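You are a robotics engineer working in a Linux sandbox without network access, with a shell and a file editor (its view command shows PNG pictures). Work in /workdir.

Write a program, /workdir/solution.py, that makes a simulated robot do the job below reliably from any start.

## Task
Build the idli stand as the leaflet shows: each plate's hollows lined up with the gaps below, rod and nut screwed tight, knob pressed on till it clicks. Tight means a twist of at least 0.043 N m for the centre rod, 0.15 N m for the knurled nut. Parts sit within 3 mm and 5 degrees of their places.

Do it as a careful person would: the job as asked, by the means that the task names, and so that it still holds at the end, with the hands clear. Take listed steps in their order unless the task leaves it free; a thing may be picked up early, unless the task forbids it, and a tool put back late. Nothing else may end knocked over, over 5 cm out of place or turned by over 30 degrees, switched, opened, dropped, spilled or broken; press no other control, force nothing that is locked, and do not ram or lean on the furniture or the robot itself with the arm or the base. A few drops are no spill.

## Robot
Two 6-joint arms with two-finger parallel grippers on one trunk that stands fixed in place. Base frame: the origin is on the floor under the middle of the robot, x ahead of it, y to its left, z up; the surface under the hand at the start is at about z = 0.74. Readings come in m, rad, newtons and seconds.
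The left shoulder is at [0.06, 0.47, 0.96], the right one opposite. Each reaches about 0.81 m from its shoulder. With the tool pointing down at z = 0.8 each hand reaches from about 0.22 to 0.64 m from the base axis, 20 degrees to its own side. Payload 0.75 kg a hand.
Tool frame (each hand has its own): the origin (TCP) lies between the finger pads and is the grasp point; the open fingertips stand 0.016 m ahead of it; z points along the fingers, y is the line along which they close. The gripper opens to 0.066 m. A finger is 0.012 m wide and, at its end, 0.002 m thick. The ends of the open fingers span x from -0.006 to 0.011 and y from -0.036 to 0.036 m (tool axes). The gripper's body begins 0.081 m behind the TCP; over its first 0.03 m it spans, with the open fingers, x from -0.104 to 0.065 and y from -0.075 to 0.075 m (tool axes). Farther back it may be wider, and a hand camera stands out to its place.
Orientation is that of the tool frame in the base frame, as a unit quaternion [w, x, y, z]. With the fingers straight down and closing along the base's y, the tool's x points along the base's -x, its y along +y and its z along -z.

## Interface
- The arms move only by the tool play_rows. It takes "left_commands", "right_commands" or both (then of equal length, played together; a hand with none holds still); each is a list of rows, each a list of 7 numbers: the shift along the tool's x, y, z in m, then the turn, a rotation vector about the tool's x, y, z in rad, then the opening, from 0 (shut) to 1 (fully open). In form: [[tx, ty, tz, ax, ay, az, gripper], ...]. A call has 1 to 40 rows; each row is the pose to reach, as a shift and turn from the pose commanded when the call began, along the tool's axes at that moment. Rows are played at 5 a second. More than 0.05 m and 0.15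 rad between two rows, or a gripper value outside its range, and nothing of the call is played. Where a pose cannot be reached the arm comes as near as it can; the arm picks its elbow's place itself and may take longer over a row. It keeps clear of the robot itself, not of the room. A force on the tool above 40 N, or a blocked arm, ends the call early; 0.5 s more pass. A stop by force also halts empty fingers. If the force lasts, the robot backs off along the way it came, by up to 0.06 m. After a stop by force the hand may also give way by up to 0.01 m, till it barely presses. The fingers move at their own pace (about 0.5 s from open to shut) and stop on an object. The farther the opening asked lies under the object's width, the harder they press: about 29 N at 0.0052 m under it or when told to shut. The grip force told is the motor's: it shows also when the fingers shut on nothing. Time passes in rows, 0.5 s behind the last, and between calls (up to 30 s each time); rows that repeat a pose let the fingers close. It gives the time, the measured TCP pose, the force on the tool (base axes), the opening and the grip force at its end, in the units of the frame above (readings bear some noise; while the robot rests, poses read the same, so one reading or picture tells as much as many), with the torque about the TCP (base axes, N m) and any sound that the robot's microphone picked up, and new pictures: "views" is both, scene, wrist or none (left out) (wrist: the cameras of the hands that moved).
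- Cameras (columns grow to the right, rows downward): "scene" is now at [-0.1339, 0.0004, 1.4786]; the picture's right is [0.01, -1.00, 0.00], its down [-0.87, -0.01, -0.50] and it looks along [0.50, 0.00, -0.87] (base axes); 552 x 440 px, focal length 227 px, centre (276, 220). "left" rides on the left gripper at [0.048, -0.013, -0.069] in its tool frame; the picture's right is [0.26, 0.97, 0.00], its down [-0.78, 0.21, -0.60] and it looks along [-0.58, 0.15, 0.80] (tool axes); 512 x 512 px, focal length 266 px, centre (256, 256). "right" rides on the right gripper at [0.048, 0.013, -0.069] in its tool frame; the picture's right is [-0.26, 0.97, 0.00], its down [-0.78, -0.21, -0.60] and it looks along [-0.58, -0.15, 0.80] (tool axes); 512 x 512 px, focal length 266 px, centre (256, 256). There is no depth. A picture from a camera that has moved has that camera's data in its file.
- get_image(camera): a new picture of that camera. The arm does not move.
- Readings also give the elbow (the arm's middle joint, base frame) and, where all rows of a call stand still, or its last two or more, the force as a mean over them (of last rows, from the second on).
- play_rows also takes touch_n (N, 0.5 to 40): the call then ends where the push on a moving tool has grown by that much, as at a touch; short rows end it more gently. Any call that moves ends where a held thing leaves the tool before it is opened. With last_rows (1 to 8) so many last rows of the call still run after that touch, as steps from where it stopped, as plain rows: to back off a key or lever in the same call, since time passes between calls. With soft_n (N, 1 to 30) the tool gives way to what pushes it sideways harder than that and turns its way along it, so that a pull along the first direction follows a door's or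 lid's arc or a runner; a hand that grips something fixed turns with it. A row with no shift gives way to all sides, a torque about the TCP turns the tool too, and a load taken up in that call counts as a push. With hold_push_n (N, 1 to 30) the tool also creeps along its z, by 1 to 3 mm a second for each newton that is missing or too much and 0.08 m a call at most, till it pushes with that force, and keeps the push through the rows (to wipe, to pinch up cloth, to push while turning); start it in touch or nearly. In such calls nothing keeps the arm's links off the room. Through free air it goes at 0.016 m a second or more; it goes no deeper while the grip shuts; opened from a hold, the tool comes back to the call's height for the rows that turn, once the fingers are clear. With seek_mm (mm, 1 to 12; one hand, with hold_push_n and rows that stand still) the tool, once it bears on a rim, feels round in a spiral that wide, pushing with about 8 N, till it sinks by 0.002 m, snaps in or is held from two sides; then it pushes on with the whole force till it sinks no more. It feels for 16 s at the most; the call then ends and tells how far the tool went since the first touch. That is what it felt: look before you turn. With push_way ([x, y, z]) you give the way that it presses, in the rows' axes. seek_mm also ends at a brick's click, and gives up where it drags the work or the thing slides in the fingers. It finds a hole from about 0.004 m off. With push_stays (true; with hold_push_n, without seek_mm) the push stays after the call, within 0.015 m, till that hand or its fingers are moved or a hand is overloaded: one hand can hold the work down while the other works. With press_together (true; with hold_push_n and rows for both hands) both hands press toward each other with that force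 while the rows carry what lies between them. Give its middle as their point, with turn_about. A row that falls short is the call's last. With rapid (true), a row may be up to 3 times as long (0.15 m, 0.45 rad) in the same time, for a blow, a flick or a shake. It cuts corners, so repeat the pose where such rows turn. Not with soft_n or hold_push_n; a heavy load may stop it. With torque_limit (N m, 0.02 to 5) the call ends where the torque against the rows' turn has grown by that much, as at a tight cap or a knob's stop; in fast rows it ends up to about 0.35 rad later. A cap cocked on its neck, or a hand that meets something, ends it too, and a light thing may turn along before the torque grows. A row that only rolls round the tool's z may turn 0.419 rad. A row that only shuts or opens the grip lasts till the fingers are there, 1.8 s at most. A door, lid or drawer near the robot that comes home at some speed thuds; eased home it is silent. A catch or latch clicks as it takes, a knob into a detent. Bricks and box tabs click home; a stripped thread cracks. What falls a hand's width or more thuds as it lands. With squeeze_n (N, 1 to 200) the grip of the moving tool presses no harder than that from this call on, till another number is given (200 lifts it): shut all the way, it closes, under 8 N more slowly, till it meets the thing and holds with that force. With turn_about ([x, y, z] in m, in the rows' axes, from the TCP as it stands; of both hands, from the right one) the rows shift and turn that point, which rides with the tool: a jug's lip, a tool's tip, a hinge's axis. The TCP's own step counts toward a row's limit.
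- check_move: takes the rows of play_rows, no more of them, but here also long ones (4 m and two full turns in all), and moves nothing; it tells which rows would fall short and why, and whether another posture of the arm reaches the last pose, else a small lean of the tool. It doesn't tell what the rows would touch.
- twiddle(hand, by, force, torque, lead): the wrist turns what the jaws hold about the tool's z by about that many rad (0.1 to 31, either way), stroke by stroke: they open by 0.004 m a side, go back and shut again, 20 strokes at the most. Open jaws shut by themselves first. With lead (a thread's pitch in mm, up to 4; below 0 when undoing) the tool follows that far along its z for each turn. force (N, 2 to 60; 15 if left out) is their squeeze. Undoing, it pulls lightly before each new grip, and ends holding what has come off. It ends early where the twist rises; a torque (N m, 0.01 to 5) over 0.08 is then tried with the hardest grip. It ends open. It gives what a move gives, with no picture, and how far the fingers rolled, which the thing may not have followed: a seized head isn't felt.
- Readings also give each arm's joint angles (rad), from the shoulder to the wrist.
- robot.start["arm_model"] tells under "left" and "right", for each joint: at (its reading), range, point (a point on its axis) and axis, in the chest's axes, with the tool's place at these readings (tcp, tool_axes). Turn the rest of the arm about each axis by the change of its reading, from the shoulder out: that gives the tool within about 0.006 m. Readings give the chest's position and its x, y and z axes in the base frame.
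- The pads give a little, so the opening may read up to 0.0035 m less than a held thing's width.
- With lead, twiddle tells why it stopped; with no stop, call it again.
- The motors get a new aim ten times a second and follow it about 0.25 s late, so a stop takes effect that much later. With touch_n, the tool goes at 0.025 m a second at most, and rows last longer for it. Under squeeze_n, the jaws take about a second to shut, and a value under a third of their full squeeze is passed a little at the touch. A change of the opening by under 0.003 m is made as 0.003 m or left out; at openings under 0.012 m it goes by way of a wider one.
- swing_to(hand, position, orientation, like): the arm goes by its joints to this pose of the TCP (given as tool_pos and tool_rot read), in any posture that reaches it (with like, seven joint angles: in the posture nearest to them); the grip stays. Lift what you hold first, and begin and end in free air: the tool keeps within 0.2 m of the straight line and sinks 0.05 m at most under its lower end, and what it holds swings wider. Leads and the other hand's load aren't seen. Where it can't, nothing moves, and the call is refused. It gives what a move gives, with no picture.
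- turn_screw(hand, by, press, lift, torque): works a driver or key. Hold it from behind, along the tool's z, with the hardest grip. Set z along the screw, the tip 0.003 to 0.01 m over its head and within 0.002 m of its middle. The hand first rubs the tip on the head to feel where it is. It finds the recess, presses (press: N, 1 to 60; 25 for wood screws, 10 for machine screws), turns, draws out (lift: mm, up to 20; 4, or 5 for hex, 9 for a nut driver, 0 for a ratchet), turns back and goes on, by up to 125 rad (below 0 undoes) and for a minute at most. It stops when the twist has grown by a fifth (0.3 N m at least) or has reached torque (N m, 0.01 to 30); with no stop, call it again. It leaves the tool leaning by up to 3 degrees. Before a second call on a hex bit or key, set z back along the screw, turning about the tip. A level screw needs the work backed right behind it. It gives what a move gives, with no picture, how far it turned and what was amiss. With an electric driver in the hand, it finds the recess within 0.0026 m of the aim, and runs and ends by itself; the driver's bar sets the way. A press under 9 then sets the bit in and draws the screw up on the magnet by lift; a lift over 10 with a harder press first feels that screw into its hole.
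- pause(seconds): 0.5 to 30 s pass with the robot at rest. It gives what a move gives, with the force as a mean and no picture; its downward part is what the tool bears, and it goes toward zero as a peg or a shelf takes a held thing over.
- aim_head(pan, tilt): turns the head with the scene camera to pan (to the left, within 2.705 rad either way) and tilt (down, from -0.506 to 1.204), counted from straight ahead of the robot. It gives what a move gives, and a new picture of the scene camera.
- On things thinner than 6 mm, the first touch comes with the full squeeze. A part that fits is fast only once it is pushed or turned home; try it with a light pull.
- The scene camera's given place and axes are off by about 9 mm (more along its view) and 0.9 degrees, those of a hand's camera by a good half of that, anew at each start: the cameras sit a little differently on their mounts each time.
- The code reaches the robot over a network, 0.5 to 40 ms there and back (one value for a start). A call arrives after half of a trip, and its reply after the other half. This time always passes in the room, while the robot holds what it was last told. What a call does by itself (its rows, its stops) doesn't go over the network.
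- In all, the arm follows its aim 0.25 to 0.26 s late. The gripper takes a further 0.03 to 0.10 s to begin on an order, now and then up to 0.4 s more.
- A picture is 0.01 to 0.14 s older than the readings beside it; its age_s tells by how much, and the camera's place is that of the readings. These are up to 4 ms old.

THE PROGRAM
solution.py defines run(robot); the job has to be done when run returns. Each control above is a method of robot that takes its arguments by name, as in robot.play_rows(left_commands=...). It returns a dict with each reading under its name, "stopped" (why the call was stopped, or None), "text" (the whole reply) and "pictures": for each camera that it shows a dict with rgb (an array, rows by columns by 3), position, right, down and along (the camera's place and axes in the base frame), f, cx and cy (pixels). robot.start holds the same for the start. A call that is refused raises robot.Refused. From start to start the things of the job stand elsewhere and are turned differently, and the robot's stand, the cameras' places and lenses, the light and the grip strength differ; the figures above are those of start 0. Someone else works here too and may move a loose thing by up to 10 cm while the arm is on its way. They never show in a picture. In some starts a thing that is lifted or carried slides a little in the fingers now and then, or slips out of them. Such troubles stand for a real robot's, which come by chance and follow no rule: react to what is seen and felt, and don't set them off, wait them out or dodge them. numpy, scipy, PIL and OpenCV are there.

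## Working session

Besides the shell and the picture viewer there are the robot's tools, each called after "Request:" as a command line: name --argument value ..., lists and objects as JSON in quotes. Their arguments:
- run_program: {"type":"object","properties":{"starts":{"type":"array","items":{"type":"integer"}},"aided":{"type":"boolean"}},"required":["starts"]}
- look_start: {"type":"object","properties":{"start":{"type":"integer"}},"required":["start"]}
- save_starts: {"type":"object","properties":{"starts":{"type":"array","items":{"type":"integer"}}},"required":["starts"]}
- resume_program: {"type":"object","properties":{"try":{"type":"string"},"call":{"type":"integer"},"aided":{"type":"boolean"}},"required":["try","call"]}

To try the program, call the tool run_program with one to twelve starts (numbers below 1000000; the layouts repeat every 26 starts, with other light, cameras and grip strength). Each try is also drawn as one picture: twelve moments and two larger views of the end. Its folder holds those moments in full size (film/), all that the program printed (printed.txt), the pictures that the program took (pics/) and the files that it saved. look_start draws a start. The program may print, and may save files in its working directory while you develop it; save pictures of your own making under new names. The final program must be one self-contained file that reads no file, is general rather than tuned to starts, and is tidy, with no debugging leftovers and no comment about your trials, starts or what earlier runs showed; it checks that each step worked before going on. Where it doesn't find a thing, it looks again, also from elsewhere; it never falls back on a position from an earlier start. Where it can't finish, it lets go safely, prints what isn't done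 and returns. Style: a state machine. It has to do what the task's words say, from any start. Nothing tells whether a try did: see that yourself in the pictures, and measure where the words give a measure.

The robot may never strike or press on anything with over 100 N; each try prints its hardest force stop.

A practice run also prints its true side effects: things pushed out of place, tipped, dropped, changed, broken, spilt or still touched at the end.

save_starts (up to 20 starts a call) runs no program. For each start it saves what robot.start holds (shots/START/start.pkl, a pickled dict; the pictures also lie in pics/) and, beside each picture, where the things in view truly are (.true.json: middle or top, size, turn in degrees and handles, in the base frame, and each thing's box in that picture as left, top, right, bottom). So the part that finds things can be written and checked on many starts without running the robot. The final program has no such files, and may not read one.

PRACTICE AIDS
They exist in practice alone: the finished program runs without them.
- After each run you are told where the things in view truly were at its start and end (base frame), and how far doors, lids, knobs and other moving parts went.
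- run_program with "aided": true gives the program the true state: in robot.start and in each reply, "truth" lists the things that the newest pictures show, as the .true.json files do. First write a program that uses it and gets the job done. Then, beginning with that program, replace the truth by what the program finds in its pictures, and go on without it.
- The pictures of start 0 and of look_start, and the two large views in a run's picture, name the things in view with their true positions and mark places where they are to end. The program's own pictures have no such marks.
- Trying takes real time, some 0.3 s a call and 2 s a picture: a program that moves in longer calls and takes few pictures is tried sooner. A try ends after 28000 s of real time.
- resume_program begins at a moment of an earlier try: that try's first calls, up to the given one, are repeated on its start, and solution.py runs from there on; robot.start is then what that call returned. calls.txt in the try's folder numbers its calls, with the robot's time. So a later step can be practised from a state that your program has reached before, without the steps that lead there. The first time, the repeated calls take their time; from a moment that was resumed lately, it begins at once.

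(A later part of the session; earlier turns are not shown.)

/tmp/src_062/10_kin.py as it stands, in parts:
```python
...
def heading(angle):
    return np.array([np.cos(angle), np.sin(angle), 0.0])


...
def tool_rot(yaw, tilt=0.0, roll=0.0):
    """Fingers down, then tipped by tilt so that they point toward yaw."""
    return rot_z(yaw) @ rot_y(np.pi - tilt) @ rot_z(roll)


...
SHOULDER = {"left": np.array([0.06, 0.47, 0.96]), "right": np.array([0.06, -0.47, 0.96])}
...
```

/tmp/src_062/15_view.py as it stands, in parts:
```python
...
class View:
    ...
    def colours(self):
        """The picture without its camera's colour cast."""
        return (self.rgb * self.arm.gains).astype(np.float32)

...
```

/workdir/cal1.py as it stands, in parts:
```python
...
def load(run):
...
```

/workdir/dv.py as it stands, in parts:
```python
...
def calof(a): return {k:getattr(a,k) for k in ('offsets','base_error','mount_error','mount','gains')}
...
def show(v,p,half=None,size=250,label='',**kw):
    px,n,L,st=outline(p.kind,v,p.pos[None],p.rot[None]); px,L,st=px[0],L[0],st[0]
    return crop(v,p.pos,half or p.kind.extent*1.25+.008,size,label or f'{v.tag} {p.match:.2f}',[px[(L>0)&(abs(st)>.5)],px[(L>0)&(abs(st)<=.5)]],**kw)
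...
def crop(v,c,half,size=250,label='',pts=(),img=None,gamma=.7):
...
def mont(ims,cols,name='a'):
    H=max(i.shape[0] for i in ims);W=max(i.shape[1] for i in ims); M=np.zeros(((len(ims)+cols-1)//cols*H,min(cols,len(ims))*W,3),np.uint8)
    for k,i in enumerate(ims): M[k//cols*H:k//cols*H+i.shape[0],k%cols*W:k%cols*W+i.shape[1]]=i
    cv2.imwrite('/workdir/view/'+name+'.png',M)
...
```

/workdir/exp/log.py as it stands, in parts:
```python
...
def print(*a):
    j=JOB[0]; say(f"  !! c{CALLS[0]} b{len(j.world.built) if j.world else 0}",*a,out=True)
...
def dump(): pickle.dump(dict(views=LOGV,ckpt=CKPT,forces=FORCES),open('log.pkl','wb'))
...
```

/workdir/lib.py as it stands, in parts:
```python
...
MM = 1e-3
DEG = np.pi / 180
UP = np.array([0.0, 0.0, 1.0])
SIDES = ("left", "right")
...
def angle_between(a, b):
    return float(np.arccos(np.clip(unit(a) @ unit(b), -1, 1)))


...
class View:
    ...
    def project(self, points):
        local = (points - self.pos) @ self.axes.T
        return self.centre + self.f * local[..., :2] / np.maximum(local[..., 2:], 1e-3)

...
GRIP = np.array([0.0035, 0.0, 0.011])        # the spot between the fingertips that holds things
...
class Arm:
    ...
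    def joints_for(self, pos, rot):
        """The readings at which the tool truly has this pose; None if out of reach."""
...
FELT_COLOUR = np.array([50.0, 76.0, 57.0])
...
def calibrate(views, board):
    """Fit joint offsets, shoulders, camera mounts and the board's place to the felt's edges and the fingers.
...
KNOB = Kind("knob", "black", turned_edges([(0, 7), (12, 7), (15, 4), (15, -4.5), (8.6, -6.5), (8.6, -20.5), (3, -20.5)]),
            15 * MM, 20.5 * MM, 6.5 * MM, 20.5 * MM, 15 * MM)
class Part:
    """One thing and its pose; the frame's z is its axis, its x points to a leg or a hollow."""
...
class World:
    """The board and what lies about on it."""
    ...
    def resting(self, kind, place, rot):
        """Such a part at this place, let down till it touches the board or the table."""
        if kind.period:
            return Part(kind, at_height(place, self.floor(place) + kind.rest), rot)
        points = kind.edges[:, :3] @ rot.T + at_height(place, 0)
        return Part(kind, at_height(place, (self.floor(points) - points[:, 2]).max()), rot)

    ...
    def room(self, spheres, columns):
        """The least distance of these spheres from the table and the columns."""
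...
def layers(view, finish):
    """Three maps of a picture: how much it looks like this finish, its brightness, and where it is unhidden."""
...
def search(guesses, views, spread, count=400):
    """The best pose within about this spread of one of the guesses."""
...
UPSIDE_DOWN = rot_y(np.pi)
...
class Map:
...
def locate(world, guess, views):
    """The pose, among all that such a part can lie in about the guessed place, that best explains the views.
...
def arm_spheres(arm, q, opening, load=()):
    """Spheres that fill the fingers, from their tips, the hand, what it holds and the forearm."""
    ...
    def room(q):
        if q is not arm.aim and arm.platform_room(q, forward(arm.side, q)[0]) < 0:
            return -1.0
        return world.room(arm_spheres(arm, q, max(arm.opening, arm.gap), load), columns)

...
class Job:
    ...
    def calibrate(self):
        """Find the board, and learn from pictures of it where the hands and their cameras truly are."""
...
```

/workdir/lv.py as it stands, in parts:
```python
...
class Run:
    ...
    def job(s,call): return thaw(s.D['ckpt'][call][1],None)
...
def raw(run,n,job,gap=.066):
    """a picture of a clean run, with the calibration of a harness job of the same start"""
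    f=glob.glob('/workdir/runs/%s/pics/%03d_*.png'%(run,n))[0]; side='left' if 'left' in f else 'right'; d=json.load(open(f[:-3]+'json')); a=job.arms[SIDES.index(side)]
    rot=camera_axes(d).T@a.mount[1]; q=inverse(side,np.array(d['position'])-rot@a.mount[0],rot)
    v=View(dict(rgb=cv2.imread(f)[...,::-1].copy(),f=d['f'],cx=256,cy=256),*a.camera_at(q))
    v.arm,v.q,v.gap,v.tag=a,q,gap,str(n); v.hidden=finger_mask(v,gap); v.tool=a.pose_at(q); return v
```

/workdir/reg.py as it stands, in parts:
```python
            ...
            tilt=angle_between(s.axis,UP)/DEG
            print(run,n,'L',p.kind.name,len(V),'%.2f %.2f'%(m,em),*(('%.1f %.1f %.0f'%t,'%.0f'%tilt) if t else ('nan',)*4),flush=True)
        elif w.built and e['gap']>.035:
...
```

View /workdir/runs/066_start162/film.png

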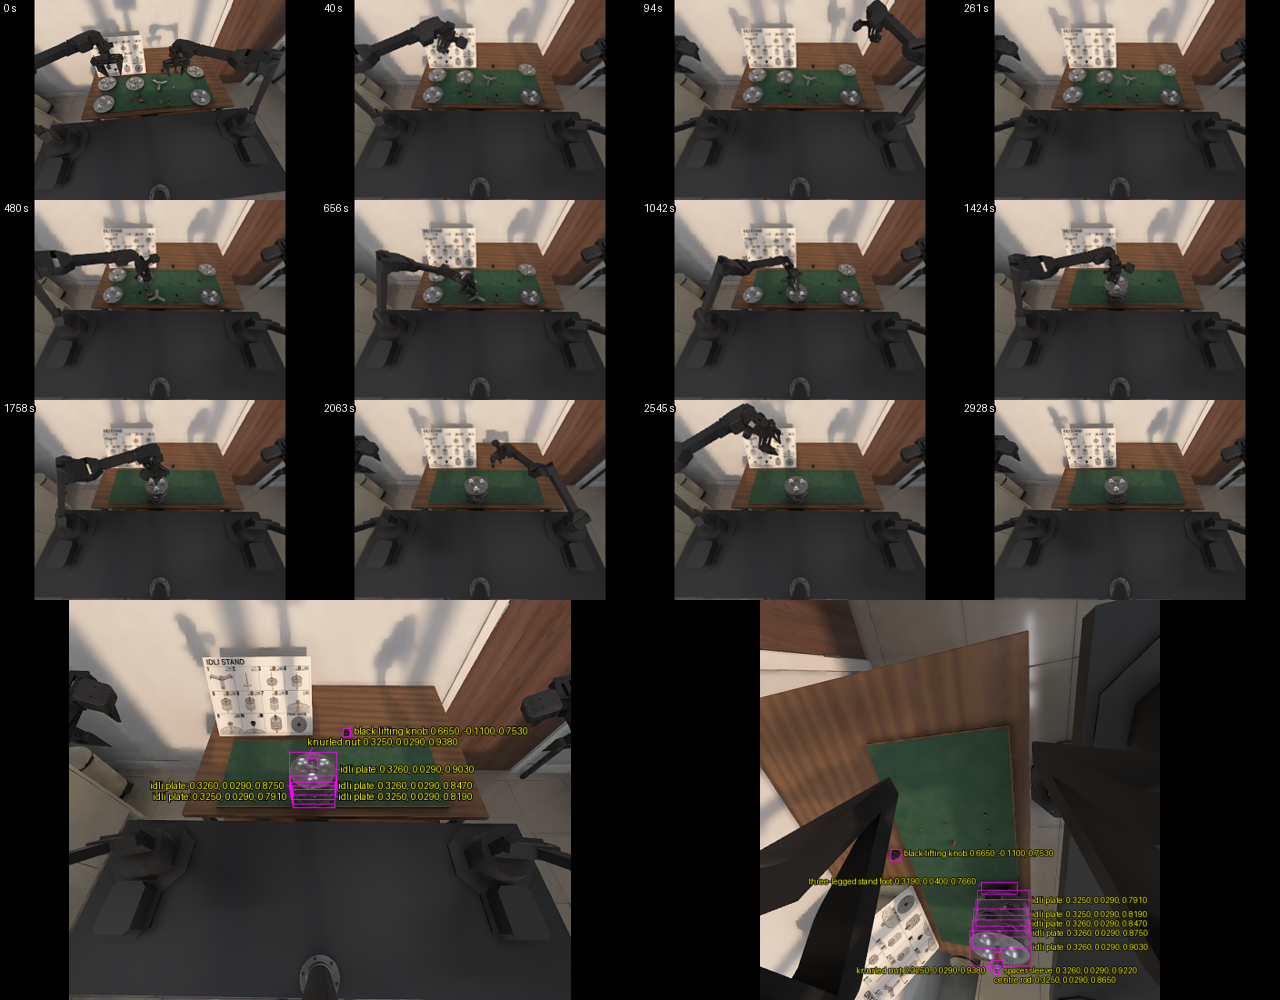

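```bash
cd /workdir; cat src/20_arm.py src/40_route.py; cat dv.py; for s in 162 172 170 167; do ls runs/066_start$s/pics/*.png | wc -l; done
```

```text
# -------------------------------------------------------------------- arms

FULL_OPENING = 0.066
JOINT_STIFFNESS = np.array([43, 265, 227, 10.4, 37, 10.4])     # N m per rad
PLATFORM_FRONT, PLATFORM_TOP = 0.192, 0.840  # of the robot's own base, with the margin that it keeps
GRIP = np.array([0.0035, 0.0, 0.011])        # the spot between the fingertips that holds things
FINGER_BODY = ((0.003, 0.002, 0.011, 0.005), (0.001, 0.004, -0.002, 0.009),
               (-0.003, 0.009, -0.022, 0.017), (-0.006, 0.016, -0.05, 0.027))
HAND_BODY = np.array([[x, y, -0.098, 0.022] for x in (-0.02, 0.007) for y in (-0.058, -0.029, 0, 0.029, 0.058)]
                     + [[-0.088, y, -0.113, 0.023] for y in (-0.008, 0.008)]
                     + [[-0.062, 0, -0.134, 0.025], [0, 0, -0.125, 0.042], [0, 0, -0.16, 0.042], [0, 0, -HAND, 0.045]])


class Trouble(Exception):
    """A step did not go as planned."""


class Arm:
    """One arm, moved in true poses: it makes up for joint offsets, sag and friction."""

    def __init__(self, robot, side):
        self.robot, self.side = robot, side
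        self.offsets = np.zeros(6)           # true joint angles less the readings
        self.base_error = np.zeros(6)        # the shoulder's shift and turn, base frame
        self.mount_error = np.zeros(6)       # the camera's shift and turn, tool frame
        self.opening = FULL_OPENING
        self.trim = np.zeros((2, 6))         # learnt corrections to both edges of the friction band
        self.way = np.zeros(6)               # the edge that each joint is on, from -1 to 1
        self.heard = ""                      # the sounds since this was last cleared
        self.drift = 0                       # calls since the command was last known exactly
        self.note(robot.start)
        self.aim = self.q.copy()
        self.command = forward(side, self.q)
        camera = robot.start["pictures"][side]
        pos, rot = self.command
        self.mount = rot.T @ (camera["position"] - pos), camera_axes(camera) @ rot
        self.body = np.vstack([[0.051, self.mount[0][1], -0.082, 0.02], HAND_BODY])
        self.gains = np.ones(3)              # these undo the camera's colour cast

    def note(self, reply):
        """Take in the readings of a reply."""
        side = self.side
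        self.reply = reply
        q = np.delete(np.array(reply[side + "_joint angles"]), 2)
        pos, rot = forward(side, q)
        w, x, y, z = reply[side + "_tool_rot"]
        turn = vector_of(Rotation.from_quat([x, y, z, w]).as_matrix() @ rot.T)
        weight = np.r_[[1 / 0.1e-3] * 3, [1 / 0.8e-3] * 3, [1 / 0.8e-3] * 6]
        rows = np.vstack([jacobian(side, q), np.eye(6)]) * weight[:, None]
        miss = np.r_[reply[side + "_tool_pos"] - pos, turn, np.zeros(6)] * weight
        self.q = q + np.linalg.lstsq(rows, miss, rcond=None)[0]
        self.pos, self.rot = self.pose_at(self.q)
        self.gap = reply[side + "_finger_gap"]
        shoulder = jacobian(side, self.q)[:, 1]
        force = reply.get(side + "_mean force", reply[side + "_wrist_force"])
        self.push = shoulder @ np.r_[force, reply[side + "_ft_torque"]] / shoulder[2]
        self.strain = np.linalg.norm(force)
        self.heard += str(reply.get("heard", ""))
        return reply

    def links_at(self, q):
        """At these readings: the true places of the elbow, the wrist and the tool, and the tool's rotation."""
        pos, rot, points, _ = chain(self.side, q + self.offsets)
        tilt, shoulder = rot_of(self.base_error[3:]), SHOULDER[self.side]
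        return (np.array([points[2], points[4], pos]) - shoulder) @ tilt.T + shoulder + self.base_error[:3], tilt @ rot

    def pose_at(self, q):
        places, rot = self.links_at(q)
        return places[2], rot

    def joints_for(self, pos, rot):
        """The readings at which the tool truly has this pose; None if out of reach."""
        tilt, shoulder = rot_of(self.base_error[3:]), SHOULDER[self.side]
        q = inverse(self.side, (pos - shoulder - self.base_error[:3]) @ tilt + shoulder, tilt.T @ rot)
        if q is None:
            return None
        q = q - self.offsets
        return q if np.all(q > JOINT_MIN) and np.all(q < JOINT_MAX) and self.platform_room(q, pos) > 0 else None

    def platform_room(self, q, pos):
        """How far the hand, with the tool at about pos and as the robot reckons it, keeps off the robot's base."""
        if pos[0] > PLATFORM_FRONT + 0.27 or pos[2] > PLATFORM_TOP + 0.12:
            return 1.0
        pos, rot = forward(self.side, q)
        beyond = np.maximum(pos + self.body[:, :3] @ rot.T - [PLATFORM_FRONT, np.inf, PLATFORM_TOP], 0)
        return float((np.linalg.norm(beyond, axis=1) - self.body[:, 3]).min())

    def point(self, local):
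        """Where a point that rides with the tool is now."""
        return self.pos + self.rot @ local

    def sync(self):
        """Make the command a known one again, where the arm stands."""
        sag, _ = joint_slack(self.side, self.q)
        q = self.q - sag
        pos, rot = forward(self.side, q)
        x, y, z, w = Rotation.from_matrix(rot).as_quat()
        with contextlib.suppress(self.robot.Refused):
            self.note(self.robot.swing_to(hand=self.side, position=pos.tolist(), orientation=[w, x, y, z],
                                          like=np.insert(q, 2, 0).tolist()))
            self.command, self.drift = (pos, rot), 0
        self.aim, self.way[:], self.trim[:] = self.q.copy(), 0, 0

    def send(self, poses, **options):
        """Play commanded poses as rows, split where they are too long."""
        steps = [self.command]
        for pos, rot in poses:
            p0, r0 = steps[-1]
            shift, turn = np.linalg.norm(pos - p0), vector_of(r0.T @ rot)
            most = 0.41 if shift + flat(turn) < 1e-6 else 0.14
            count = int(max(shift / 0.047, np.linalg.norm(turn) / most)) + 1
            steps += [(p0 + (pos - p0) * t, r0 @ rot_of(turn * t)) for t in np.arange(1, count) / count] + [(pos, rot)]
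        for first in range(1, len(steps), 40):
            pos, rot = self.command
            rows = [[*(rot.T @ (p - pos)).tolist(), *vector_of(rot.T @ r).tolist(),
                     float(np.clip(self.opening / FULL_OPENING, 0, 1))] for p, r in steps[first:first + 40]]
            reply = self.note(self.robot.play_rows(**{self.side + "_commands": rows}, **options))
            self.command, self.drift = steps[first:first + 40][-1], self.drift + 1
            if reply["stopped"]:
                self.command = forward(self.side, self.q)
                self.sync()
                if "torque grew" in reply["text"]:
                    break
                raise Trouble("the %s arm was stopped: %s" % (self.side, reply["stopped"]))
        return reply

    def command_for(self, q, force=0.0):
        """The command under which the arm has these readings and presses down with this force."""
        sag, band = joint_slack(self.side, q)
        trim = (self.trim[0] * (1 - self.way) + self.trim[1] * (1 + self.way)) / 2
        lean = jacobian(self.side, q + self.offsets)[2] * -force / JOINT_STIFFNESS
        return forward(self.side, q - sag + band * self.way + trim + lean)

    def follow(self, path, hold=1, force=0.0, **options):
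        """Go through these joint readings, one a row."""
        poses = []
        for q in path:
            self.way = np.clip(self.way + (q - self.aim) / 0.6e-3, -1, 1)
            self.aim = q
            poses.append(self.command_for(q, force))
        return self.send(poses + poses[-1:] * hold, **options)

    def learn(self, gain=0.7):
        """After a move through free air: correct the band's edges by what the joints fell short."""
        if np.abs(self.aim - self.q).max() > 0.15:
            self.sync()
            raise Trouble("the %s arm fell short" % self.side)
        miss = gain * np.clip(self.aim - self.q, -0.015, 0.015)
        self.trim[0] += miss * (self.way < -0.99)
        self.trim[1] += miss * (self.way > 0.99)
        self.aim = self.q.copy()

    def joint_path(self, start, goal, step=0.028):
        """Rows of a move that is straight in the joints."""
        poses = [forward(self.side, start + (goal - start) * t) for t in np.linspace(0, 1, 9)]
        shift = max(np.linalg.norm(a[0] - b[0]) for a, b in zip(poses, poses[1:]))
        turn = max(np.linalg.norm(vector_of(a[1].T @ b[1])) for a, b in zip(poses, poses[1:]))
        count = int(8 * max(shift / step, turn / (3.4 * step), np.abs(goal - start).max() / (40 * step))) + 1
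        return [start + (goal - start) * (k + 1) / count for k in range(count)]

    def line_path(self, start, pos, rot, step=0.02):
        """Rows of a straight move of the tool; None if it leaves the reach."""
        p0, r0 = self.pose_at(start)
        turn = vector_of(r0.T @ rot)
        count = int(max(np.linalg.norm(pos - p0) / step, np.linalg.norm(turn) / (4 * step))) + 1
        path = [start]
        for t in np.arange(1, count + 1) / count:
            q = self.joints_for(p0 + (pos - p0) * t, r0 @ rot_of(turn * t))
                return None
            path.append(q)
        return path[1:]

    def line(self, pos, rot, step=0.02, hold=1, free=True, **options):
        path = self.line_path(self.aim, pos, rot, step)
        if path is None:
            raise Trouble("a straight move is out of reach")
        reply = self.follow(path, hold, **options)
        if free:
            self.learn()
        return reply

    def settle(self, pos, rot, within=(0.6 * MM, 0.6 * MM, 1.0 * MM), point=np.zeros(3), tries=8):
        """Bring the tool, and this point of it above all, onto a pose by small steps that spare reversals.

        It gives up where it meets more force than the joints' friction would show.
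        """
        within, pos = np.asarray(within), pos + rot @ point
        for _ in range(tries):
            miss = pos - self.point(point)
            if np.all(np.abs(miss) < within) or self.push > 9 or self.strain > 22:
                break
            weight = np.r_[2 / within, [1 / (0.5 * DEG)] * 3]
            rows = jacobian(self.side, self.q + self.offsets, point) * weight[:, None]
            wanted = np.r_[miss, vector_of(rot @ self.rot.T)] * weight
            ease = np.full(6, 10e-3)
            band = joint_slack(self.side, self.q)[1]
            for _ in range(3):
                step = np.linalg.lstsq(np.vstack([rows, np.diag(1 / ease)]), np.r_[wanted, np.zeros(6)], rcond=None)[0]
                ease = np.where(step * self.way < 0, np.minimum(ease, 2e-5 / band), ease)
            moving = np.abs(step) > 0.5e-3
            turned = moving & (np.sign(step) != self.way)
            self.way = np.where(moving, np.sign(step), self.way)
            self.trim[(self.way > 0).astype(int), range(6)] -= 0.1 * band * self.way * turned
            self.aim = self.q + step * moving
            self.follow([self.aim])
            self.learn()
        return pos - self.point(point)

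    def grip(self, opening, rows=3, **options):
        self.opening = opening
        return self.send([self.command] * rows, **options)

    def bear_down(self, force, q):
        """Stay at these readings and press down on what the tool holds or touches."""
        sag, band = joint_slack(self.side, q)
        lean = jacobian(self.side, q + self.offsets)[:3].T @ (-force * UP) / JOINT_STIFFNESS
        lean[1] += band[1] * (force > 0)
        self.way[:], self.aim = 0, q.copy()
        return self.send([forward(self.side, q - sag + self.trim.mean(0) * [0, 1, 1, 0, 0, 0] + lean)] * 2)

    @property
    def rolled(self):
        """How far the wrist is rolled; more screws in."""
        return self.q[5] * JOINT_SIGN[self.side][5]

    def roll(self, angle, step=0.4, **options):
        pos, rot = self.command
        count = int(abs(angle) / step) + 1
        reply = self.send([(pos, rot @ rot_z(angle * (k + 1) / count)) for k in range(count)], **options)
        self.aim = np.r_[self.aim[:5], self.q[5]]
        return reply

    def camera_at(self, q):
        pos, rot = self.pose_at(q)
        place, axes = self.camera_in_tool()
        return pos + rot @ place, axes @ rot.T

    def camera_in_tool(self):
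        return self.mount[0] + self.mount_error[:3], rot_of(self.mount_error[3:]) @ self.mount[1]

    def look(self):
        """Hold still and take a picture."""
        picture = self.send([self.command], views="wrist")["pictures"][self.side]
        view = View(picture, *self.camera_at(self.q))
        view.arm, view.q = self, self.q.copy()
        view.hidden = finger_mask(view, self.gap)
        return view


# ------------------------------------------------------------------ routes

VIEW_RAY = unit(np.array([0.0, -0.45, 1.0]))  # where in the picture the fingers hide least


def arm_spheres(arm, q, opening, load=()):
    """Spheres that fill the fingers, from their tips, the hand, what it holds and the forearm."""
    (elbow, wrist, pos), rot = arm.links_at(q)
    fingers = [[x, sign * (opening / 2 + y), z, r] for x, y, z, r in FINGER_BODY for sign in (-1, 1)]
    local = np.vstack([fingers, arm.body, *load])
    forearm = [[*(wrist + (elbow - wrist) * t), 0.045] for t in np.linspace(0, 1, 7)]
    return np.vstack([np.c_[pos + local[:, :3] @ rot.T, local[:, 3]], forearm])


def raised(arm, q, z):
    """The same posture with the tool lifted to z, drawn in as far as reach demands."""
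    pos, rot = arm.pose_at(q)
    inward = unit(at_height(SHOULDER[arm.side] - pos, 0))
    for back in np.arange(0, 0.2, 0.015):
        lifted = arm.joints_for(at_height(pos, max(z, pos[2])) + inward * back, rot)
        if lifted is not None and np.abs(lifted - q)[3:].max() < 1.5:
            return lifted
    lifted = q.copy()
    lifted[1] -= max(z - pos[2], 0) / flat(pos - SHOULDER[arm.side])
    return lifted


def route(arm, world, goal, load=()):
    """Rows that take the arm to these joints clear of everything; None if there are none."""
    columns = world.columns()

    def room(q):
        if q is not arm.aim and arm.platform_room(q, forward(arm.side, q)[0]) < 0:
            return -1.0
        return world.room(arm_spheres(arm, q, max(arm.opening, arm.gap), load), columns)

    def leg(start, end):
        if np.abs(end - start).max() < 1e-3:
            return []
        return arm.line_path(start, *arm.pose_at(end), step=0.028) or arm.joint_path(start, end)

    def way_out(q, z):
        """From q up to the height z: at once, or else after a first step up or back."""
        pos, rot = arm.pose_at(q)
        least = min(room(q) - 3 * MM, 0.012)
        for step in (None, 0.05 * UP, -0.03 * rot[:, 2], -0.06 * rot[:, 2]):
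            drawn = q if step is None else arm.joints_for(pos + step, rot)
            if drawn is not None:
                rows = leg(q, drawn) + leg(drawn, raised(arm, drawn, z))
                if all(room(row) > least for row in rows):
                    return [q] + rows
        return None

    for z in (0.0, 0.85, 0.9, 0.96, 1.02, 1.08, 1.14, 1.2):
        rise, sink = way_out(arm.aim, z), way_out(goal, z)
        if rise and sink:
            across = arm.joint_path(rise[-1], sink[-1])
            wanted = 0.025 if z or len(across) > 3 else min(room(arm.aim) - 3 * MM, room(goal) - 3 * MM, 0.025)
            if all(room(q) > wanted for q in across[:-1]):
                return rise[1:] + across + sink[-2::-1]
    return None


def travel(arm, world, goal, load=()):
    if arm.drift > 12:
        arm.sync()
    path = route(arm, world, goal, load)
    if path is None:
        raise Trouble("no clear way for the %s arm" % arm.side)
    arm.trim[:] = 0
    arm.follow(path)
    arm.learn()


def viewpoints(arm, world, target, distance, lowest=35 * DEG):
    """Clear postures that look at the target, each with the direction of its view."""
    place, axes = arm.camera_in_tool()
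    outward, columns, found = bearing(target - SHOULDER[arm.side]), world.columns(), []
    for yaw in outward + np.arange(-1.5, 1.51, 0.25):
        for tilt in (-0.15, 0.05, 0.25, 0.45, 0.65):
            rot = tool_rot(yaw, tilt)
            ray = rot @ (VIEW_RAY @ axes)
            q = arm.joints_for(target - ray * distance - rot @ place, rot)
            if (q is not None and -ray[2] > np.sin(lowest)
                    and world.room(arm_spheres(arm, q, FULL_OPENING), columns) > 0.02):
                found.append((q, ray))
    return found


exec(open('/workdir/lib.py').read())
import pickle,glob,sys,time
np.set_printoptions(precision=2,suppress=True,linewidth=170)
KN={'foot':FOOT,'rod':ROD,'plate':PLATE,'sleeve':SLEEVE,'washer':WASHER,'nut':NUT,'knob':KNOB}
import os
def fakearm(side,c):
    a=Arm.__new__(Arm); a.side=side; a.base_error=np.zeros(6); a.note=lambda r:None; a.reply=None; a.opening=a.gap=.066; a.body=np.vstack([[.051,.013*(1 if side=="right" else -1),-.082,.02],HAND_BODY])
    if isinstance(c,dict): a.__dict__.update(c)
    else: a.offsets,a.mount_error,a.mount=c[:3]
    return a
def calof(a): return {k:getattr(a,k) for k in ('offsets','base_error','mount_error','mount','gains')}
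def loadv(run,recal=False):
    R=glob.glob('/workdir/runs/'+run+'*/log.pkl')[0][:-7]
    D=pickle.load(open(R+'log.pkl','rb')); out=[]; D['s']=int(R.split('start')[-1][:-1]); D['R']=R
    if os.path.exists(R+'recal.pkl') and not recal: D['cal'],D['board']=pickle.load(open(R+'recal.pkl','rb'))
    D['A']={h:fakearm(h,c) for h,c in D['cal'].items()}
    F=[f for f in sorted(glob.glob(R+'pics/*.png'),key=lambda f:int(f.split('/')[-1].split('_')[0])) if 'scene' not in f and '/000_' not in f]
    for e in D['views']:
        if e['rgb'] is None: e['rgb']=cv2.imread(F[e['n']])[...,::-1].copy(); assert e['side'] in F[e['n']]
        v=View(dict(rgb=e['rgb'],f=e['f'],cx=256,cy=256),e['pos'],e['axes']); v.tag=e['tag']; v.side=e['side']; v.q=e['q']; v.gap=e['gap']; v.e=e; v.arm=D['A'][v.side]; out.append(v)
    if recal:
        for a in D['A'].values(): a.offsets,a.base_error,a.mount_error=np.zeros((3,6))
        for v in out: v.pos,v.axes=v.arm.camera_at(v.q)
        D['board'],res=calibrate(out[:16],D['board']*[1,1,0]+[.02,-.02,0]); print(run,'miss',round(res,3),D['board']*1e3,*[a.base_error[:5]*1e3 for a in D['A'].values()])
        pickle.dump(({h:calof(a) for h,a in D['A'].items()},D['board']),open(R+'recal.pkl','wb'))
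    for v in out:
        if not hasattr(v.arm,'fingers'): v.arm.fingers=finger_mask(v)
        v.pos,v.axes=v.arm.camera_at(v.q); v.hidden=v.arm.fingers; v.tool=v.arm.pose_at(v.q)
    return out,D
def show(v,p,half=None,size=250,label='',**kw):
    px,n,L,st=outline(p.kind,v,p.pos[None],p.rot[None]); px,L,st=px[0],L[0],st[0]
    return crop(v,p.pos,half or p.kind.extent*1.25+.008,size,label or f'{v.tag} {p.match:.2f}',[px[(L>0)&(abs(st)>.5)],px[(L>0)&(abs(st)<=.5)]],**kw)
def rect(v,c,ex,ey,hw,hh,px,grid=5,label=''):
    a=np.arange(-hw,hw,1/px)+.5/px; b=np.arange(-hh,hh,1/px)+.5/px
    X=np.array(c)+(a[None,:,None]*ex-b[:,None,None]*ey)*1e-3
    im=sample(v.rgb,v.project(X)); im=(255*(im/255.)**.7).astype(np.uint8)[...,::-1].copy()
    for i in range(-(hw//grid)*grid,hw,grid):
        for j in range(-(hh//grid)*grid,hh,grid):
            cv2.circle(im,(int((i+hw)*px),int((j+hh)*px)),1 if (i or j) else 2,(0,0,255) if (i and j) else (0,255,255),-1)
    cv2.putText(im,label,(3,12),0,.45,(0,255,255),1)
    return im
def top(v,c,hw,px,grid=5,label=''): return rect(v,c,np.array([0,-1.,0]),np.array([1.,0,0]),hw,hw,px,grid,label)
def side(v,c,hw,hh,px,grid=5,label=''):
    d=unit(at_height(np.array(c)-v.pos,0)); return rect(v,c,np.cross(d,UP),UP,hw,hh,px,grid,label)
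def crop(v,c,half,size=250,label='',pts=(),img=None,gamma=.7):
    u=v.project(np.array(c,float)); h=half*v.f/((np.array(c)-v.pos)@v.axes[2]); k=size/2/h
    src=(255*np.clip(v.colours()/230.,0,1)**gamma) if img is None else img
    M=np.array([[k,0,size/2-k*(u[0]-.5)-.5],[0,k,size/2-k*(u[1]-.5)-.5]])
    im=np.clip(cv2.warpAffine(src.astype(np.float32),M,(size,size),flags=cv2.INTER_CUBIC),0,255).astype(np.uint8)
    im=(np.dstack([im]*3) if im.ndim==2 else im[...,::-1]).copy()
    for P,col in zip(pts,[(0,0,255),(0,255,255),(255,0,0),(255,0,255)]):
        P=np.asarray(P)
        if not len(P): continue
        for p in ((v.project(P) if P.shape[-1]==3 else P)-u)*k+size/2: cv2.circle(im,(int(p[0]*4-2),int(p[1]*4-2)),3,col,-1,cv2.LINE_AA,2)
    cv2.putText(im,label,(3,12),0,.42,(0,255,255),1); return im
def mont(ims,cols,name='a'):
    H=max(i.shape[0] for i in ims);W=max(i.shape[1] for i in ims); M=np.zeros(((len(ims)+cols-1)//cols*H,min(cols,len(ims))*W,3),np.uint8)
    for k,i in enumerate(ims): M[k//cols*H:k//cols*H+i.shape[0],k%cols*W:k%cols*W+i.shape[1]]=i
    cv2.imwrite('/workdir/view/'+name+'.png',M)
def plot(series,W=380,H=300,label='',lim=None):
    im=np.full((H,W,3),255,np.uint8); P=np.concatenate([np.c_[x,y] for x,y in series]); lo,hi=(P.min(0),P.max(0)) if lim is None else map(np.array,lim); sp=hi-lo+1e-9
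    for (x,y),col in zip(series,[(255,0,0),(0,0,255),(0,150,0),(0,0,0),(200,0,200),(0,150,200)]*9):
        u=(np.c_[x,y]-lo)/sp*[W-30,-(H-40)]+[20,H-15]; u=u.astype(np.int32); cv2.polylines(im,[u],False,col,1)
        for p in u: cv2.circle(im,tuple(map(int,p)),1,col,-1)
    cv2.putText(im,f'{label} x[{lo[0]:.3g},{hi[0]:.3g}] y[{lo[1]:.3g},{hi[1]:.3g}]',(3,12),0,.42,(0,0,0),1); return im
def gauge(D):
    """maps true points to the calibrated frame"""
    from alltruth import things
    b=[t for t in things(D['s']%26) if 'board' in t['name']][0]; y=(b['yaw']+90)*DEG
    return lambda p: at_height(D['board'],0)+rot_z(D['board'][2]-y)@(np.array(p)-at_height(b['centre'],0))
RUNS=['024_start27','024_start28','024_start33','024_start37','024_start48','024_start49','022_start32','022_start35']
def truepart(D,t,g=None):
    g=g or gauge(D); k=[k for n,k in KN.items() if n in t['name']][0]; p=at_height(g(t['centre']),t['foot_top_z'][1]-k.above); y=t['yaw']*DEG+D['board'][2]
    if k is FOOT: p=p+.0135*heading(y+np.pi/2)
    if k is ROD: k=SOCKET; p[2]=.761
    if t['tilt']: p[2]=t['centre'][2]+.006*(k is PLATE)
    return Part(k,p,rot_z(y+np.pi/2*(k is PLATE)-np.pi/2*(k is FOOT)))
259
227
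226
86
```

```bash
cd /workdir && cat >> lv.py <<'EOF'
class Clean:
    """a clean run, calibrated offline; s[n] is the picture with file number n"""
    def __init__(s,run,board):
        s.run=run; s.j=Run('064_start157').job(min(Run('064_start157').D['ckpt'])); fn='/workdir/runs/%s/cal.pkl'%run
        s.N=sorted(int(f.split('/')[-1].split('_')[0]) for f in glob.glob('/workdir/runs/%s/pics/*.png'%run) if 'scene' not in f and '/000_' not in f)
        if os.path.exists(fn):
            c,b=pickle.load(open(fn,'rb'))
            for a,k in zip(s.j.arms,c): a.__dict__.update(k)
        else:
            for a in s.j.arms: a.offsets,a.base_error,a.mount_error=np.zeros((3,6)); a.gains=np.ones(3)
            b,miss=calibrate([s[n] for n in s.N[:16]],np.array(board,float)); print('miss',miss,b)
            pickle.dump(([calof(a) for a in s.j.arms],b),open(fn,'wb'))
        s.world=World(b); s.arms=s.j.arms
    def __getitem__(s,n): return raw(s.run,n,s.j)
EOF
cat > /tmp/t.py <<'EOF'
from lv import *
for r in ('064_start157','062_start85'):
    R=Run(r); j=R.job(min(R.D['ckpt'])); print([ (a.mount[0]*1000, a.mount[1][2]) for a in j.arms])
C=Clean('066_start162',[.447,-.04,1*DEG])
print(C.N[-60:])
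kn=np.array([.665,-.11,.753]); ims=[]
for n in C.N:
    v=C[n]; d=np.linalg.norm(v.pos-kn); u=v.project(kn)
    if d<.27 and (u>0).all() and (u<512).all(): ims.append(crop(v,kn,.04,200,'%d %.2f'%(n,d)))
mont(ims[:30],6)
EOF
OMP_NUM_THREADS=1 python3 - < /tmp/t.py
```

```text
[(array([ 47.39, -12.06, -68.8 ]), array([-0.58,  0.15,  0.8 ])), (array([ 47.77,  13.39, -68.39]), array([-0.58, -0.15,  0.8 ]))]
[(array([ 48.4 , -13.18, -68.9 ]), array([-0.58,  0.15,  0.8 ])), (array([ 47.97,  12.37, -68.32]), array([-0.58, -0.15,  0.8 ]))]Traceback (most recent call last):
  File "<stdin>", line 4, in <module>
  File "/workdir/lv.py", line 38, in __init__
    b,miss=calibrate([s[n] for n in s.N[:16]],np.array(board,float)); print('miss',miss,b)
           ~~~~~~~~~^^^^^^^^^^^^^^^^^^^^^^^^^^^^^^^^^^^^^^^^^^^^^^^^
  File "<string>", line 591, in calibrate
  File "<string>", line 249, in note
TypeError: 'NoneType' object is not subscriptable
```

View /workdir/view/a.png

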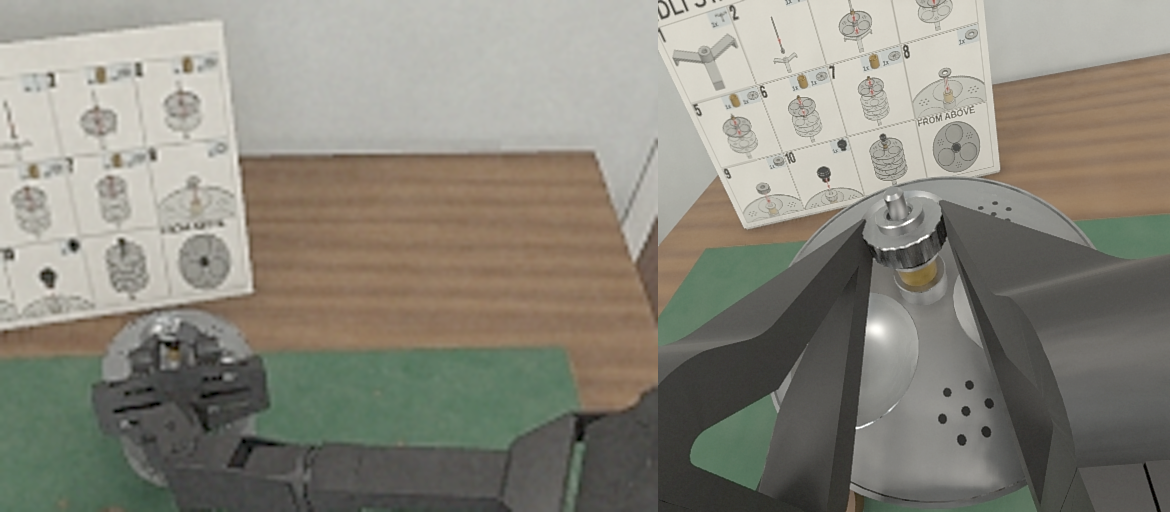

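```bash
cd /workdir && sed -i 's/for a in s.j.arms: a.offsets,a.base_error,a.mount_error=np.zeros((3,6)); a.gains=np.ones(3)/for a in s.j.arms: a.offsets,a.base_error,a.mount_error=np.zeros((3,6)); a.gains=np.ones(3); a.note=lambda r:None/' lv.py && cat > /tmp/t.py <<'EOF'
from lv import *
C=Clean('066_start162',[.447,-.04,1*DEG])
print(C.N[-60:])
kn=np.array([.665,-.11,.753]); ims=[]
for n in C.N:
    v=C[n]; d=np.linalg.norm(v.pos-kn); u=v.project(kn)
    if d<.27 and (u>0).all() and (u<512).all(): ims.append(crop(v,kn,.04,200,'%d %.2f'%(n,d)))
mont(ims[:30],6)
EOF
OMP_NUM_THREADS=1 python3 - < /tmp/t.py
```

```text
miss 0.13832095102672848 [ 0.45 -0.04  0.02]
[1183, 1185, 1187, 1189, 1193, 1195, 1198, 1200, 1202, 1204, 1206, 1209, 1213, 1215, 1219, 1221, 1225, 1227, 1229, 1231, 1234, 1236, 1238, 1240, 1244, 1246, 1249, 1251, 1253, 1255, 1257, 1260, 1262, 1264, 1268, 1270, 1272, 1274, 1278, 1280, 1283, 1285, 1287, 1289, 1291, 1293, 1298, 1300, 1302, 1304, 1306, 1308, 1310, 1313, 1315, 1317, 1321, 1323, 1325, 1327]
```

View /workdir/view/a.png

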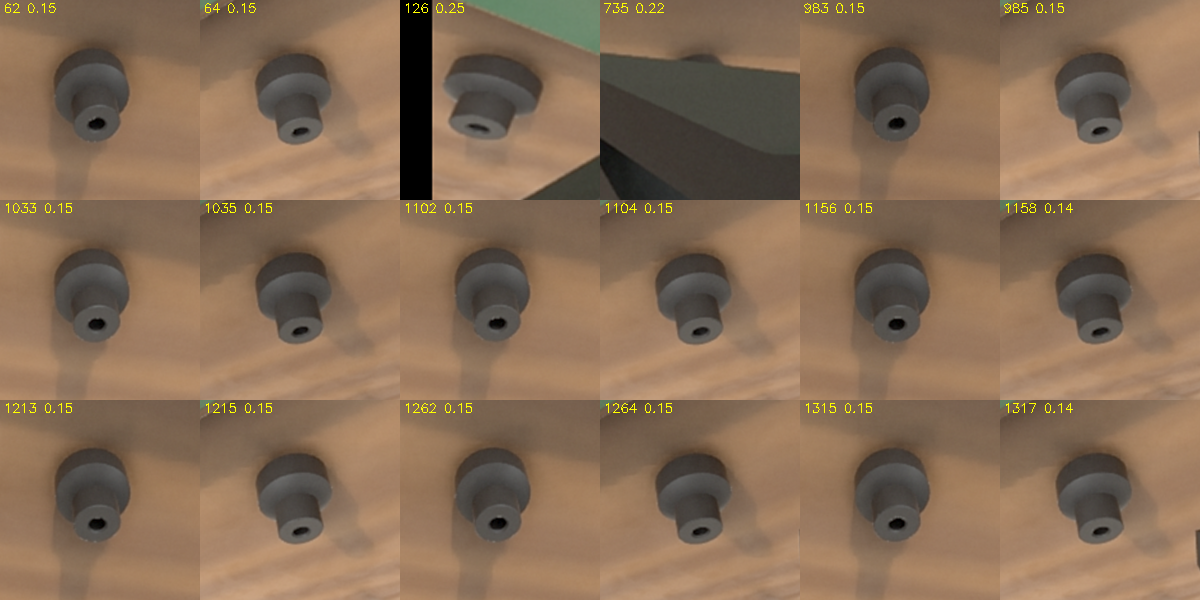

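```bash
cd /workdir && cat > /tmp/t.py <<'EOF'
from lv import *
C=Clean('066_start162',[.447,-.04,1*DEG]); w=C.world
kn=np.array([.665,-.11,.753]); ims=[]
for ns in ((62,64),(983,985),(1033,1035)):
    V=[C[n] for n in ns]
    for k in range(2):
        s=locate(w,Part(KNOB,kn),V); print(ns,s.pos*1e3,'%.0f'%(angle_between(s.axis,UP)/DEG),s.score,s.match)
    t=search([w.resting(KNOB,kn,UPSIDE_DOWN)],V,[.006,.006,.002,0,0,0],500); print('   upside',t.pos*1e3,t.score,t.match,V[0].toll)
    for v in V:
        ims+=[show(v,t,size=200),crop(v,kn,.03,200,img=layers(v,'black')[...,0]*255),crop(v,kn,.03,200,img=np.clip(layers(v,'black')[...,1]*100,0,255))]
        c=v.colours()/FELT_COLOUR[1]; u=v.project(t.pos+UP*.005).astype(int); print('  col',c[u[1],u[0]],c[u[1],u[0]+50],v.arm.gains)
mont(ims,6)
EOF
OMP_NUM_THREADS=1 python3 - < /tmp/t.py; cat src/15_view.py
```

```text
(62, 64) [ 666.24 -112.55  746.28] 178 30.667811759531332 0.22601013151790753
(62, 64) [ 666.24 -112.55  746.29] 178 30.42209186940205 0.2252230020086473
   upside [ 667.32 -112.49  744.61] 53.12546203281523 0.27180671026358016 0.25
  col [0.49 0.46 0.41] [1.58 1.1  0.74] [1.06 1.12 1.12]
  col [0.48 0.44 0.41] [1.6  1.13 0.81] [1.06 1.12 1.12]
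(983, 985) [ 666.06 -112.51  746.02] 178 41.94935506475161 0.25982249776702226
(983, 985) [ 666.04 -112.51  746.02] 178 42.014274663061045 0.2596335663650434
   upside [ 667.01 -112.37  744.71] 59.305314111745375 0.2959603861328318 0.25
  col [0.43 0.38 0.35] [1.44 1.   0.65] [1.06 1.12 1.12]
  col [0.5  0.47 0.43] [1.61 1.15 0.84] [1.06 1.12 1.12]
(1033, 1035) [ 666.46 -112.46  745.89] 178 46.552981693856054 0.2762309527452136
(1033, 1035) [ 666.47 -112.45  745.89] 178 46.7530283788026 0.27184015912882964
   upside [ 667.31 -112.46  744.73] 64.82453715609108 0.3100377092565419 0.25
  col [0.55 0.49 0.44] [1.64 1.15 0.76] [1.06 1.12 1.12]
  col [0.43 0.4  0.37] [1.43 1.03 0.74] [1.06 1.12 1.12]
# ---------------------------------------------------------------- pictures

def camera_axes(picture):
    u, _, v = np.linalg.svd([picture["right"], picture["down"], picture["along"]])
    return u @ v


def sample(image, pixels):
    """The image's values at these pixel positions."""
    pixels = np.asarray(pixels, np.float32) - 0.5
    grid = pixels.reshape(-1, pixels.shape[-2], 2)
    values = cv2.remap(image, grid[..., 0], grid[..., 1], cv2.INTER_LINEAR, borderMode=cv2.BORDER_REPLICATE)
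    return values.reshape(pixels.shape[:-1] + image.shape[2:])


def rising_edges(image, pixels, normals, reach):
    """Along each normal, the offset and the slope of the steepest rise."""
    steps = np.arange(-reach - 1, reach + 1.01, 0.5)
    values = sample(image, pixels[:, None] + normals[:, None] * steps[:, None])
    slopes = values[:, 2:] - values[:, :-2]
    best = slopes[:, 1:-1].argmax(1) + 1
    before, peak, after = (slopes[np.arange(len(best)), best + k] for k in (-1, 0, 1))
    fraction = np.clip((before - after) / (2 * (before - 2 * peak + after) - 1e-9), -1, 1)
    return steps[best + 1] + 0.5 * fraction, peak


class View:
    """A picture and the pose of its camera."""

    def __init__(self, picture, pos, axes):
        self.rgb = picture["rgb"]
        self.f, self.centre = picture["f"], np.array([picture["cx"], picture["cy"]])
        self.pos, self.axes, self.up = pos, axes, UP
        self.arm = self.q = None
        self.hidden = self.board = None      # the pixels that show the fingers, and the board's top
        self.maps = {}
        self.toll = 0.25                     # what an edge costs where the part doesn't stand out by its colour

    def project(self, points):
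        local = (points - self.pos) @ self.axes.T
        return self.centre + self.f * local[..., :2] / np.maximum(local[..., 2:], 1e-3)

    def shows(self, points, margin=3):
        pixels = self.project(points)
        return np.all((pixels > margin) & (pixels < 2 * self.centre - margin), axis=-1)

    def colours(self):
        """The picture without its camera's colour cast."""
        return (self.rgb * self.arm.gains).astype(np.float32)

    def rays(self, pixels):
        level = (np.asarray(pixels) - self.centre) / self.f
        return level @ self.axes[:2] + self.axes[2]

    def at_level(self, pixels, z):
        """Where the rays through these pixels meet the height z."""
        rays = self.rays(pixels)
        return self.pos + rays * (z - self.pos[2]) / np.minimum(rays[..., 2:], -1e-3)
```

View /workdir/view/a.png

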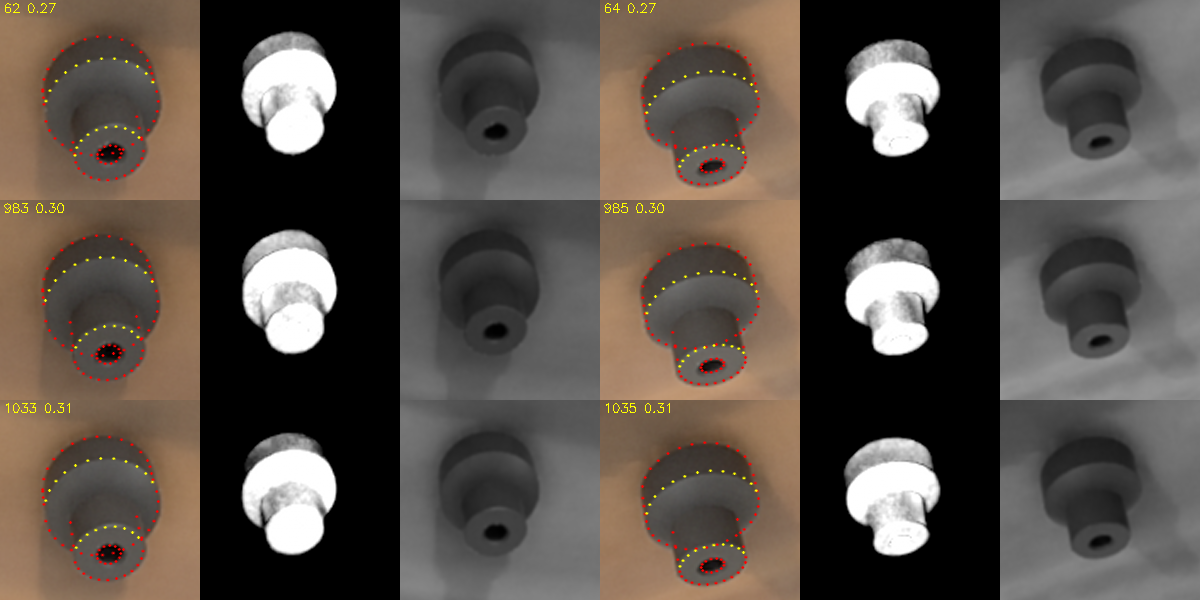

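```bash
cd /workdir && sed -n 1,200p src/10_kin.py | head -90; cat > /tmp/t.py <<'EOF'
from lv import *
C=Clean('066_start172',[.445,.05,0]); w=C.world
ims=[]
for kn in (np.array([.667,-.111,.753]),np.array([.699,-.039,.753])):
  for n in C.N:
    v=C[n]; d=np.linalg.norm(v.pos-kn); u=v.project(kn)
    if d<.22 and (u>0).all() and (u<512).all(): ims.append(crop(v,kn,.06,200,'%d %.2f'%(n,d)))
mont(ims[:30],6)
a=C.arms[SIDES.index('right')]
for tilt in np.arange(.6,1.5,.1):
    far=0
    for r in np.arange(.6,.85,.002):
        p=SHOULDER['right']+r*heading(.593); p[2]=.752; rot=tool_rot(.593,tilt)
        q=a.joints_for(p-rot@GRIP,rot)
        if q is not None: far=r; qq=q
    s=arm_spheres(a,qq,.045)
    print('%.1f %.3f'%(tilt,far),qq,'%.1f %.1f'%(w.room(s[:4],np.zeros((0,4)))/MM,w.room(s[4:],np.zeros((0,4)))/MM))
EOF
OMP_NUM_THREADS=1 python3 - < /tmp/t.py
```

```text
# ---------------------------------------------------------------- geometry

def unit(v):
    return v / (np.linalg.norm(v, axis=-1, keepdims=True) + 1e-12)


def wrap(angle, period=2 * np.pi):
    return (angle + period / 2) % period - period / 2


def rot_y(a):
    c, s = np.cos(a), np.sin(a)
    return np.array([[c, 0, s], [0, 1, 0], [-s, 0, c]])


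def rot_z(a):
    c, s = np.cos(a), np.sin(a)
    return np.array([[c, -s, 0], [s, c, 0], [0, 0, 1]])


def rot_of(vector):
    return cv2.Rodrigues(np.asarray(vector, float))[0]


def vector_of(rot):
    return Rotation.from_matrix(rot).as_rotvec()


def angle_between(a, b):
    return float(np.arccos(np.clip(unit(a) @ unit(b), -1, 1)))


def turn_onto(a, b):
    """The smallest rotation that takes direction a to direction b."""
    return rot_of(unit(np.cross(a, b)) * angle_between(a, b))


def heading(angle):
    return np.array([np.cos(angle), np.sin(angle), 0.0])


def bearing(v):
    return float(np.arctan2(v[1], v[0]))


def flat(v):
    """Length of the level part of v."""
    return np.hypot(v[..., 0], v[..., 1])


def at_height(p, z):
    return np.array([p[0], p[1], z])


def tool_rot(yaw, tilt=0.0, roll=0.0):
    """Fingers down, then tipped by tilt so that they point toward yaw."""
    return rot_z(yaw) @ rot_y(np.pi - tilt) @ rot_z(roll)


# -------------------------------------------------------------- kinematics

SHOULDER = {"left": np.array([0.06, 0.47, 0.96]), "right": np.array([0.06, -0.47, 0.96])}
JOINT_SIGN = {"left": np.array([-1.0, 1, 1, -1, 1, -1]), "right": np.ones(6)}
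UPPER_ARM = np.array([0.05955, 0.0, 0.3])
FOREARM, HAND = 0.3, 0.1997
JOINT_MIN = np.array([-2.9, -1.7, 0.45, -2.6, 0.22, -2.9])   # clear of stops and singularities
JOINT_MAX = np.array([2.9, 1.18, 2.9, 2.6, 2.1, 2.9])


def chain(side, q):
    """Tool position and rotation, and a point and the axis of every joint."""
    a = q * JOINT_SIGN[side]
    base = rot_z(a[0])
    upper = base @ rot_y(a[1])
    fore = upper @ rot_y(a[2])
    rolled = fore @ rot_z(a[3])
    rot = rolled @ rot_y(a[4]) @ rot_z(a[5])
    shoulder = SHOULDER[side]
    elbow = shoulder + upper @ UPPER_ARM
    wrist = elbow + fore[:, 2] * FOREARM
    points = np.array([shoulder, shoulder, elbow, wrist, wrist, wrist])
    axes = np.array([UP, base[:, 1], base[:, 1], fore[:, 2], rolled[:, 1], rot[:, 2]])
    return wrist + rot[:, 2] * HAND, rot, points, axes * JOINT_SIGN[side][:, None]


def forward(side, q):
    return chain(side, q)[:2]


def jacobian(side, q, point=np.zeros(3)):
miss 0.1536768408489046 [ 0.44  0.05 -0.01]
0.6 0.700 [ 0.63  1.18  0.71 -0.09  0.62  0.05] 5.9 13.9
0.7 0.712 [ 0.63  1.17  0.76 -0.09  0.47  0.05] 7.3 13.2
0.8 0.722 [ 0.63  1.18  0.81 -0.09  0.32  0.06] 7.4 10.7
0.9 0.000 [ 0.63  1.18  0.81 -0.09  0.32  0.06] 7.4 10.7
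1.0 0.000 [ 0.63  1.18  0.81 -0.09  0.32  0.06] 7.4 10.7
1.1 0.000 [ 0.63  1.18  0.81 -0.09  0.32  0.06] 7.4 10.7
1.2 0.000 [ 0.63  1.18  0.81 -0.09  0.32  0.06] 7.4 10.7
1.3 0.000 [ 0.63  1.18  0.81 -0.09  0.32  0.06] 7.4 10.7
1.4 0.000 [ 0.63  1.18  0.81 -0.09  0.32  0.06] 7.4 10.7
```

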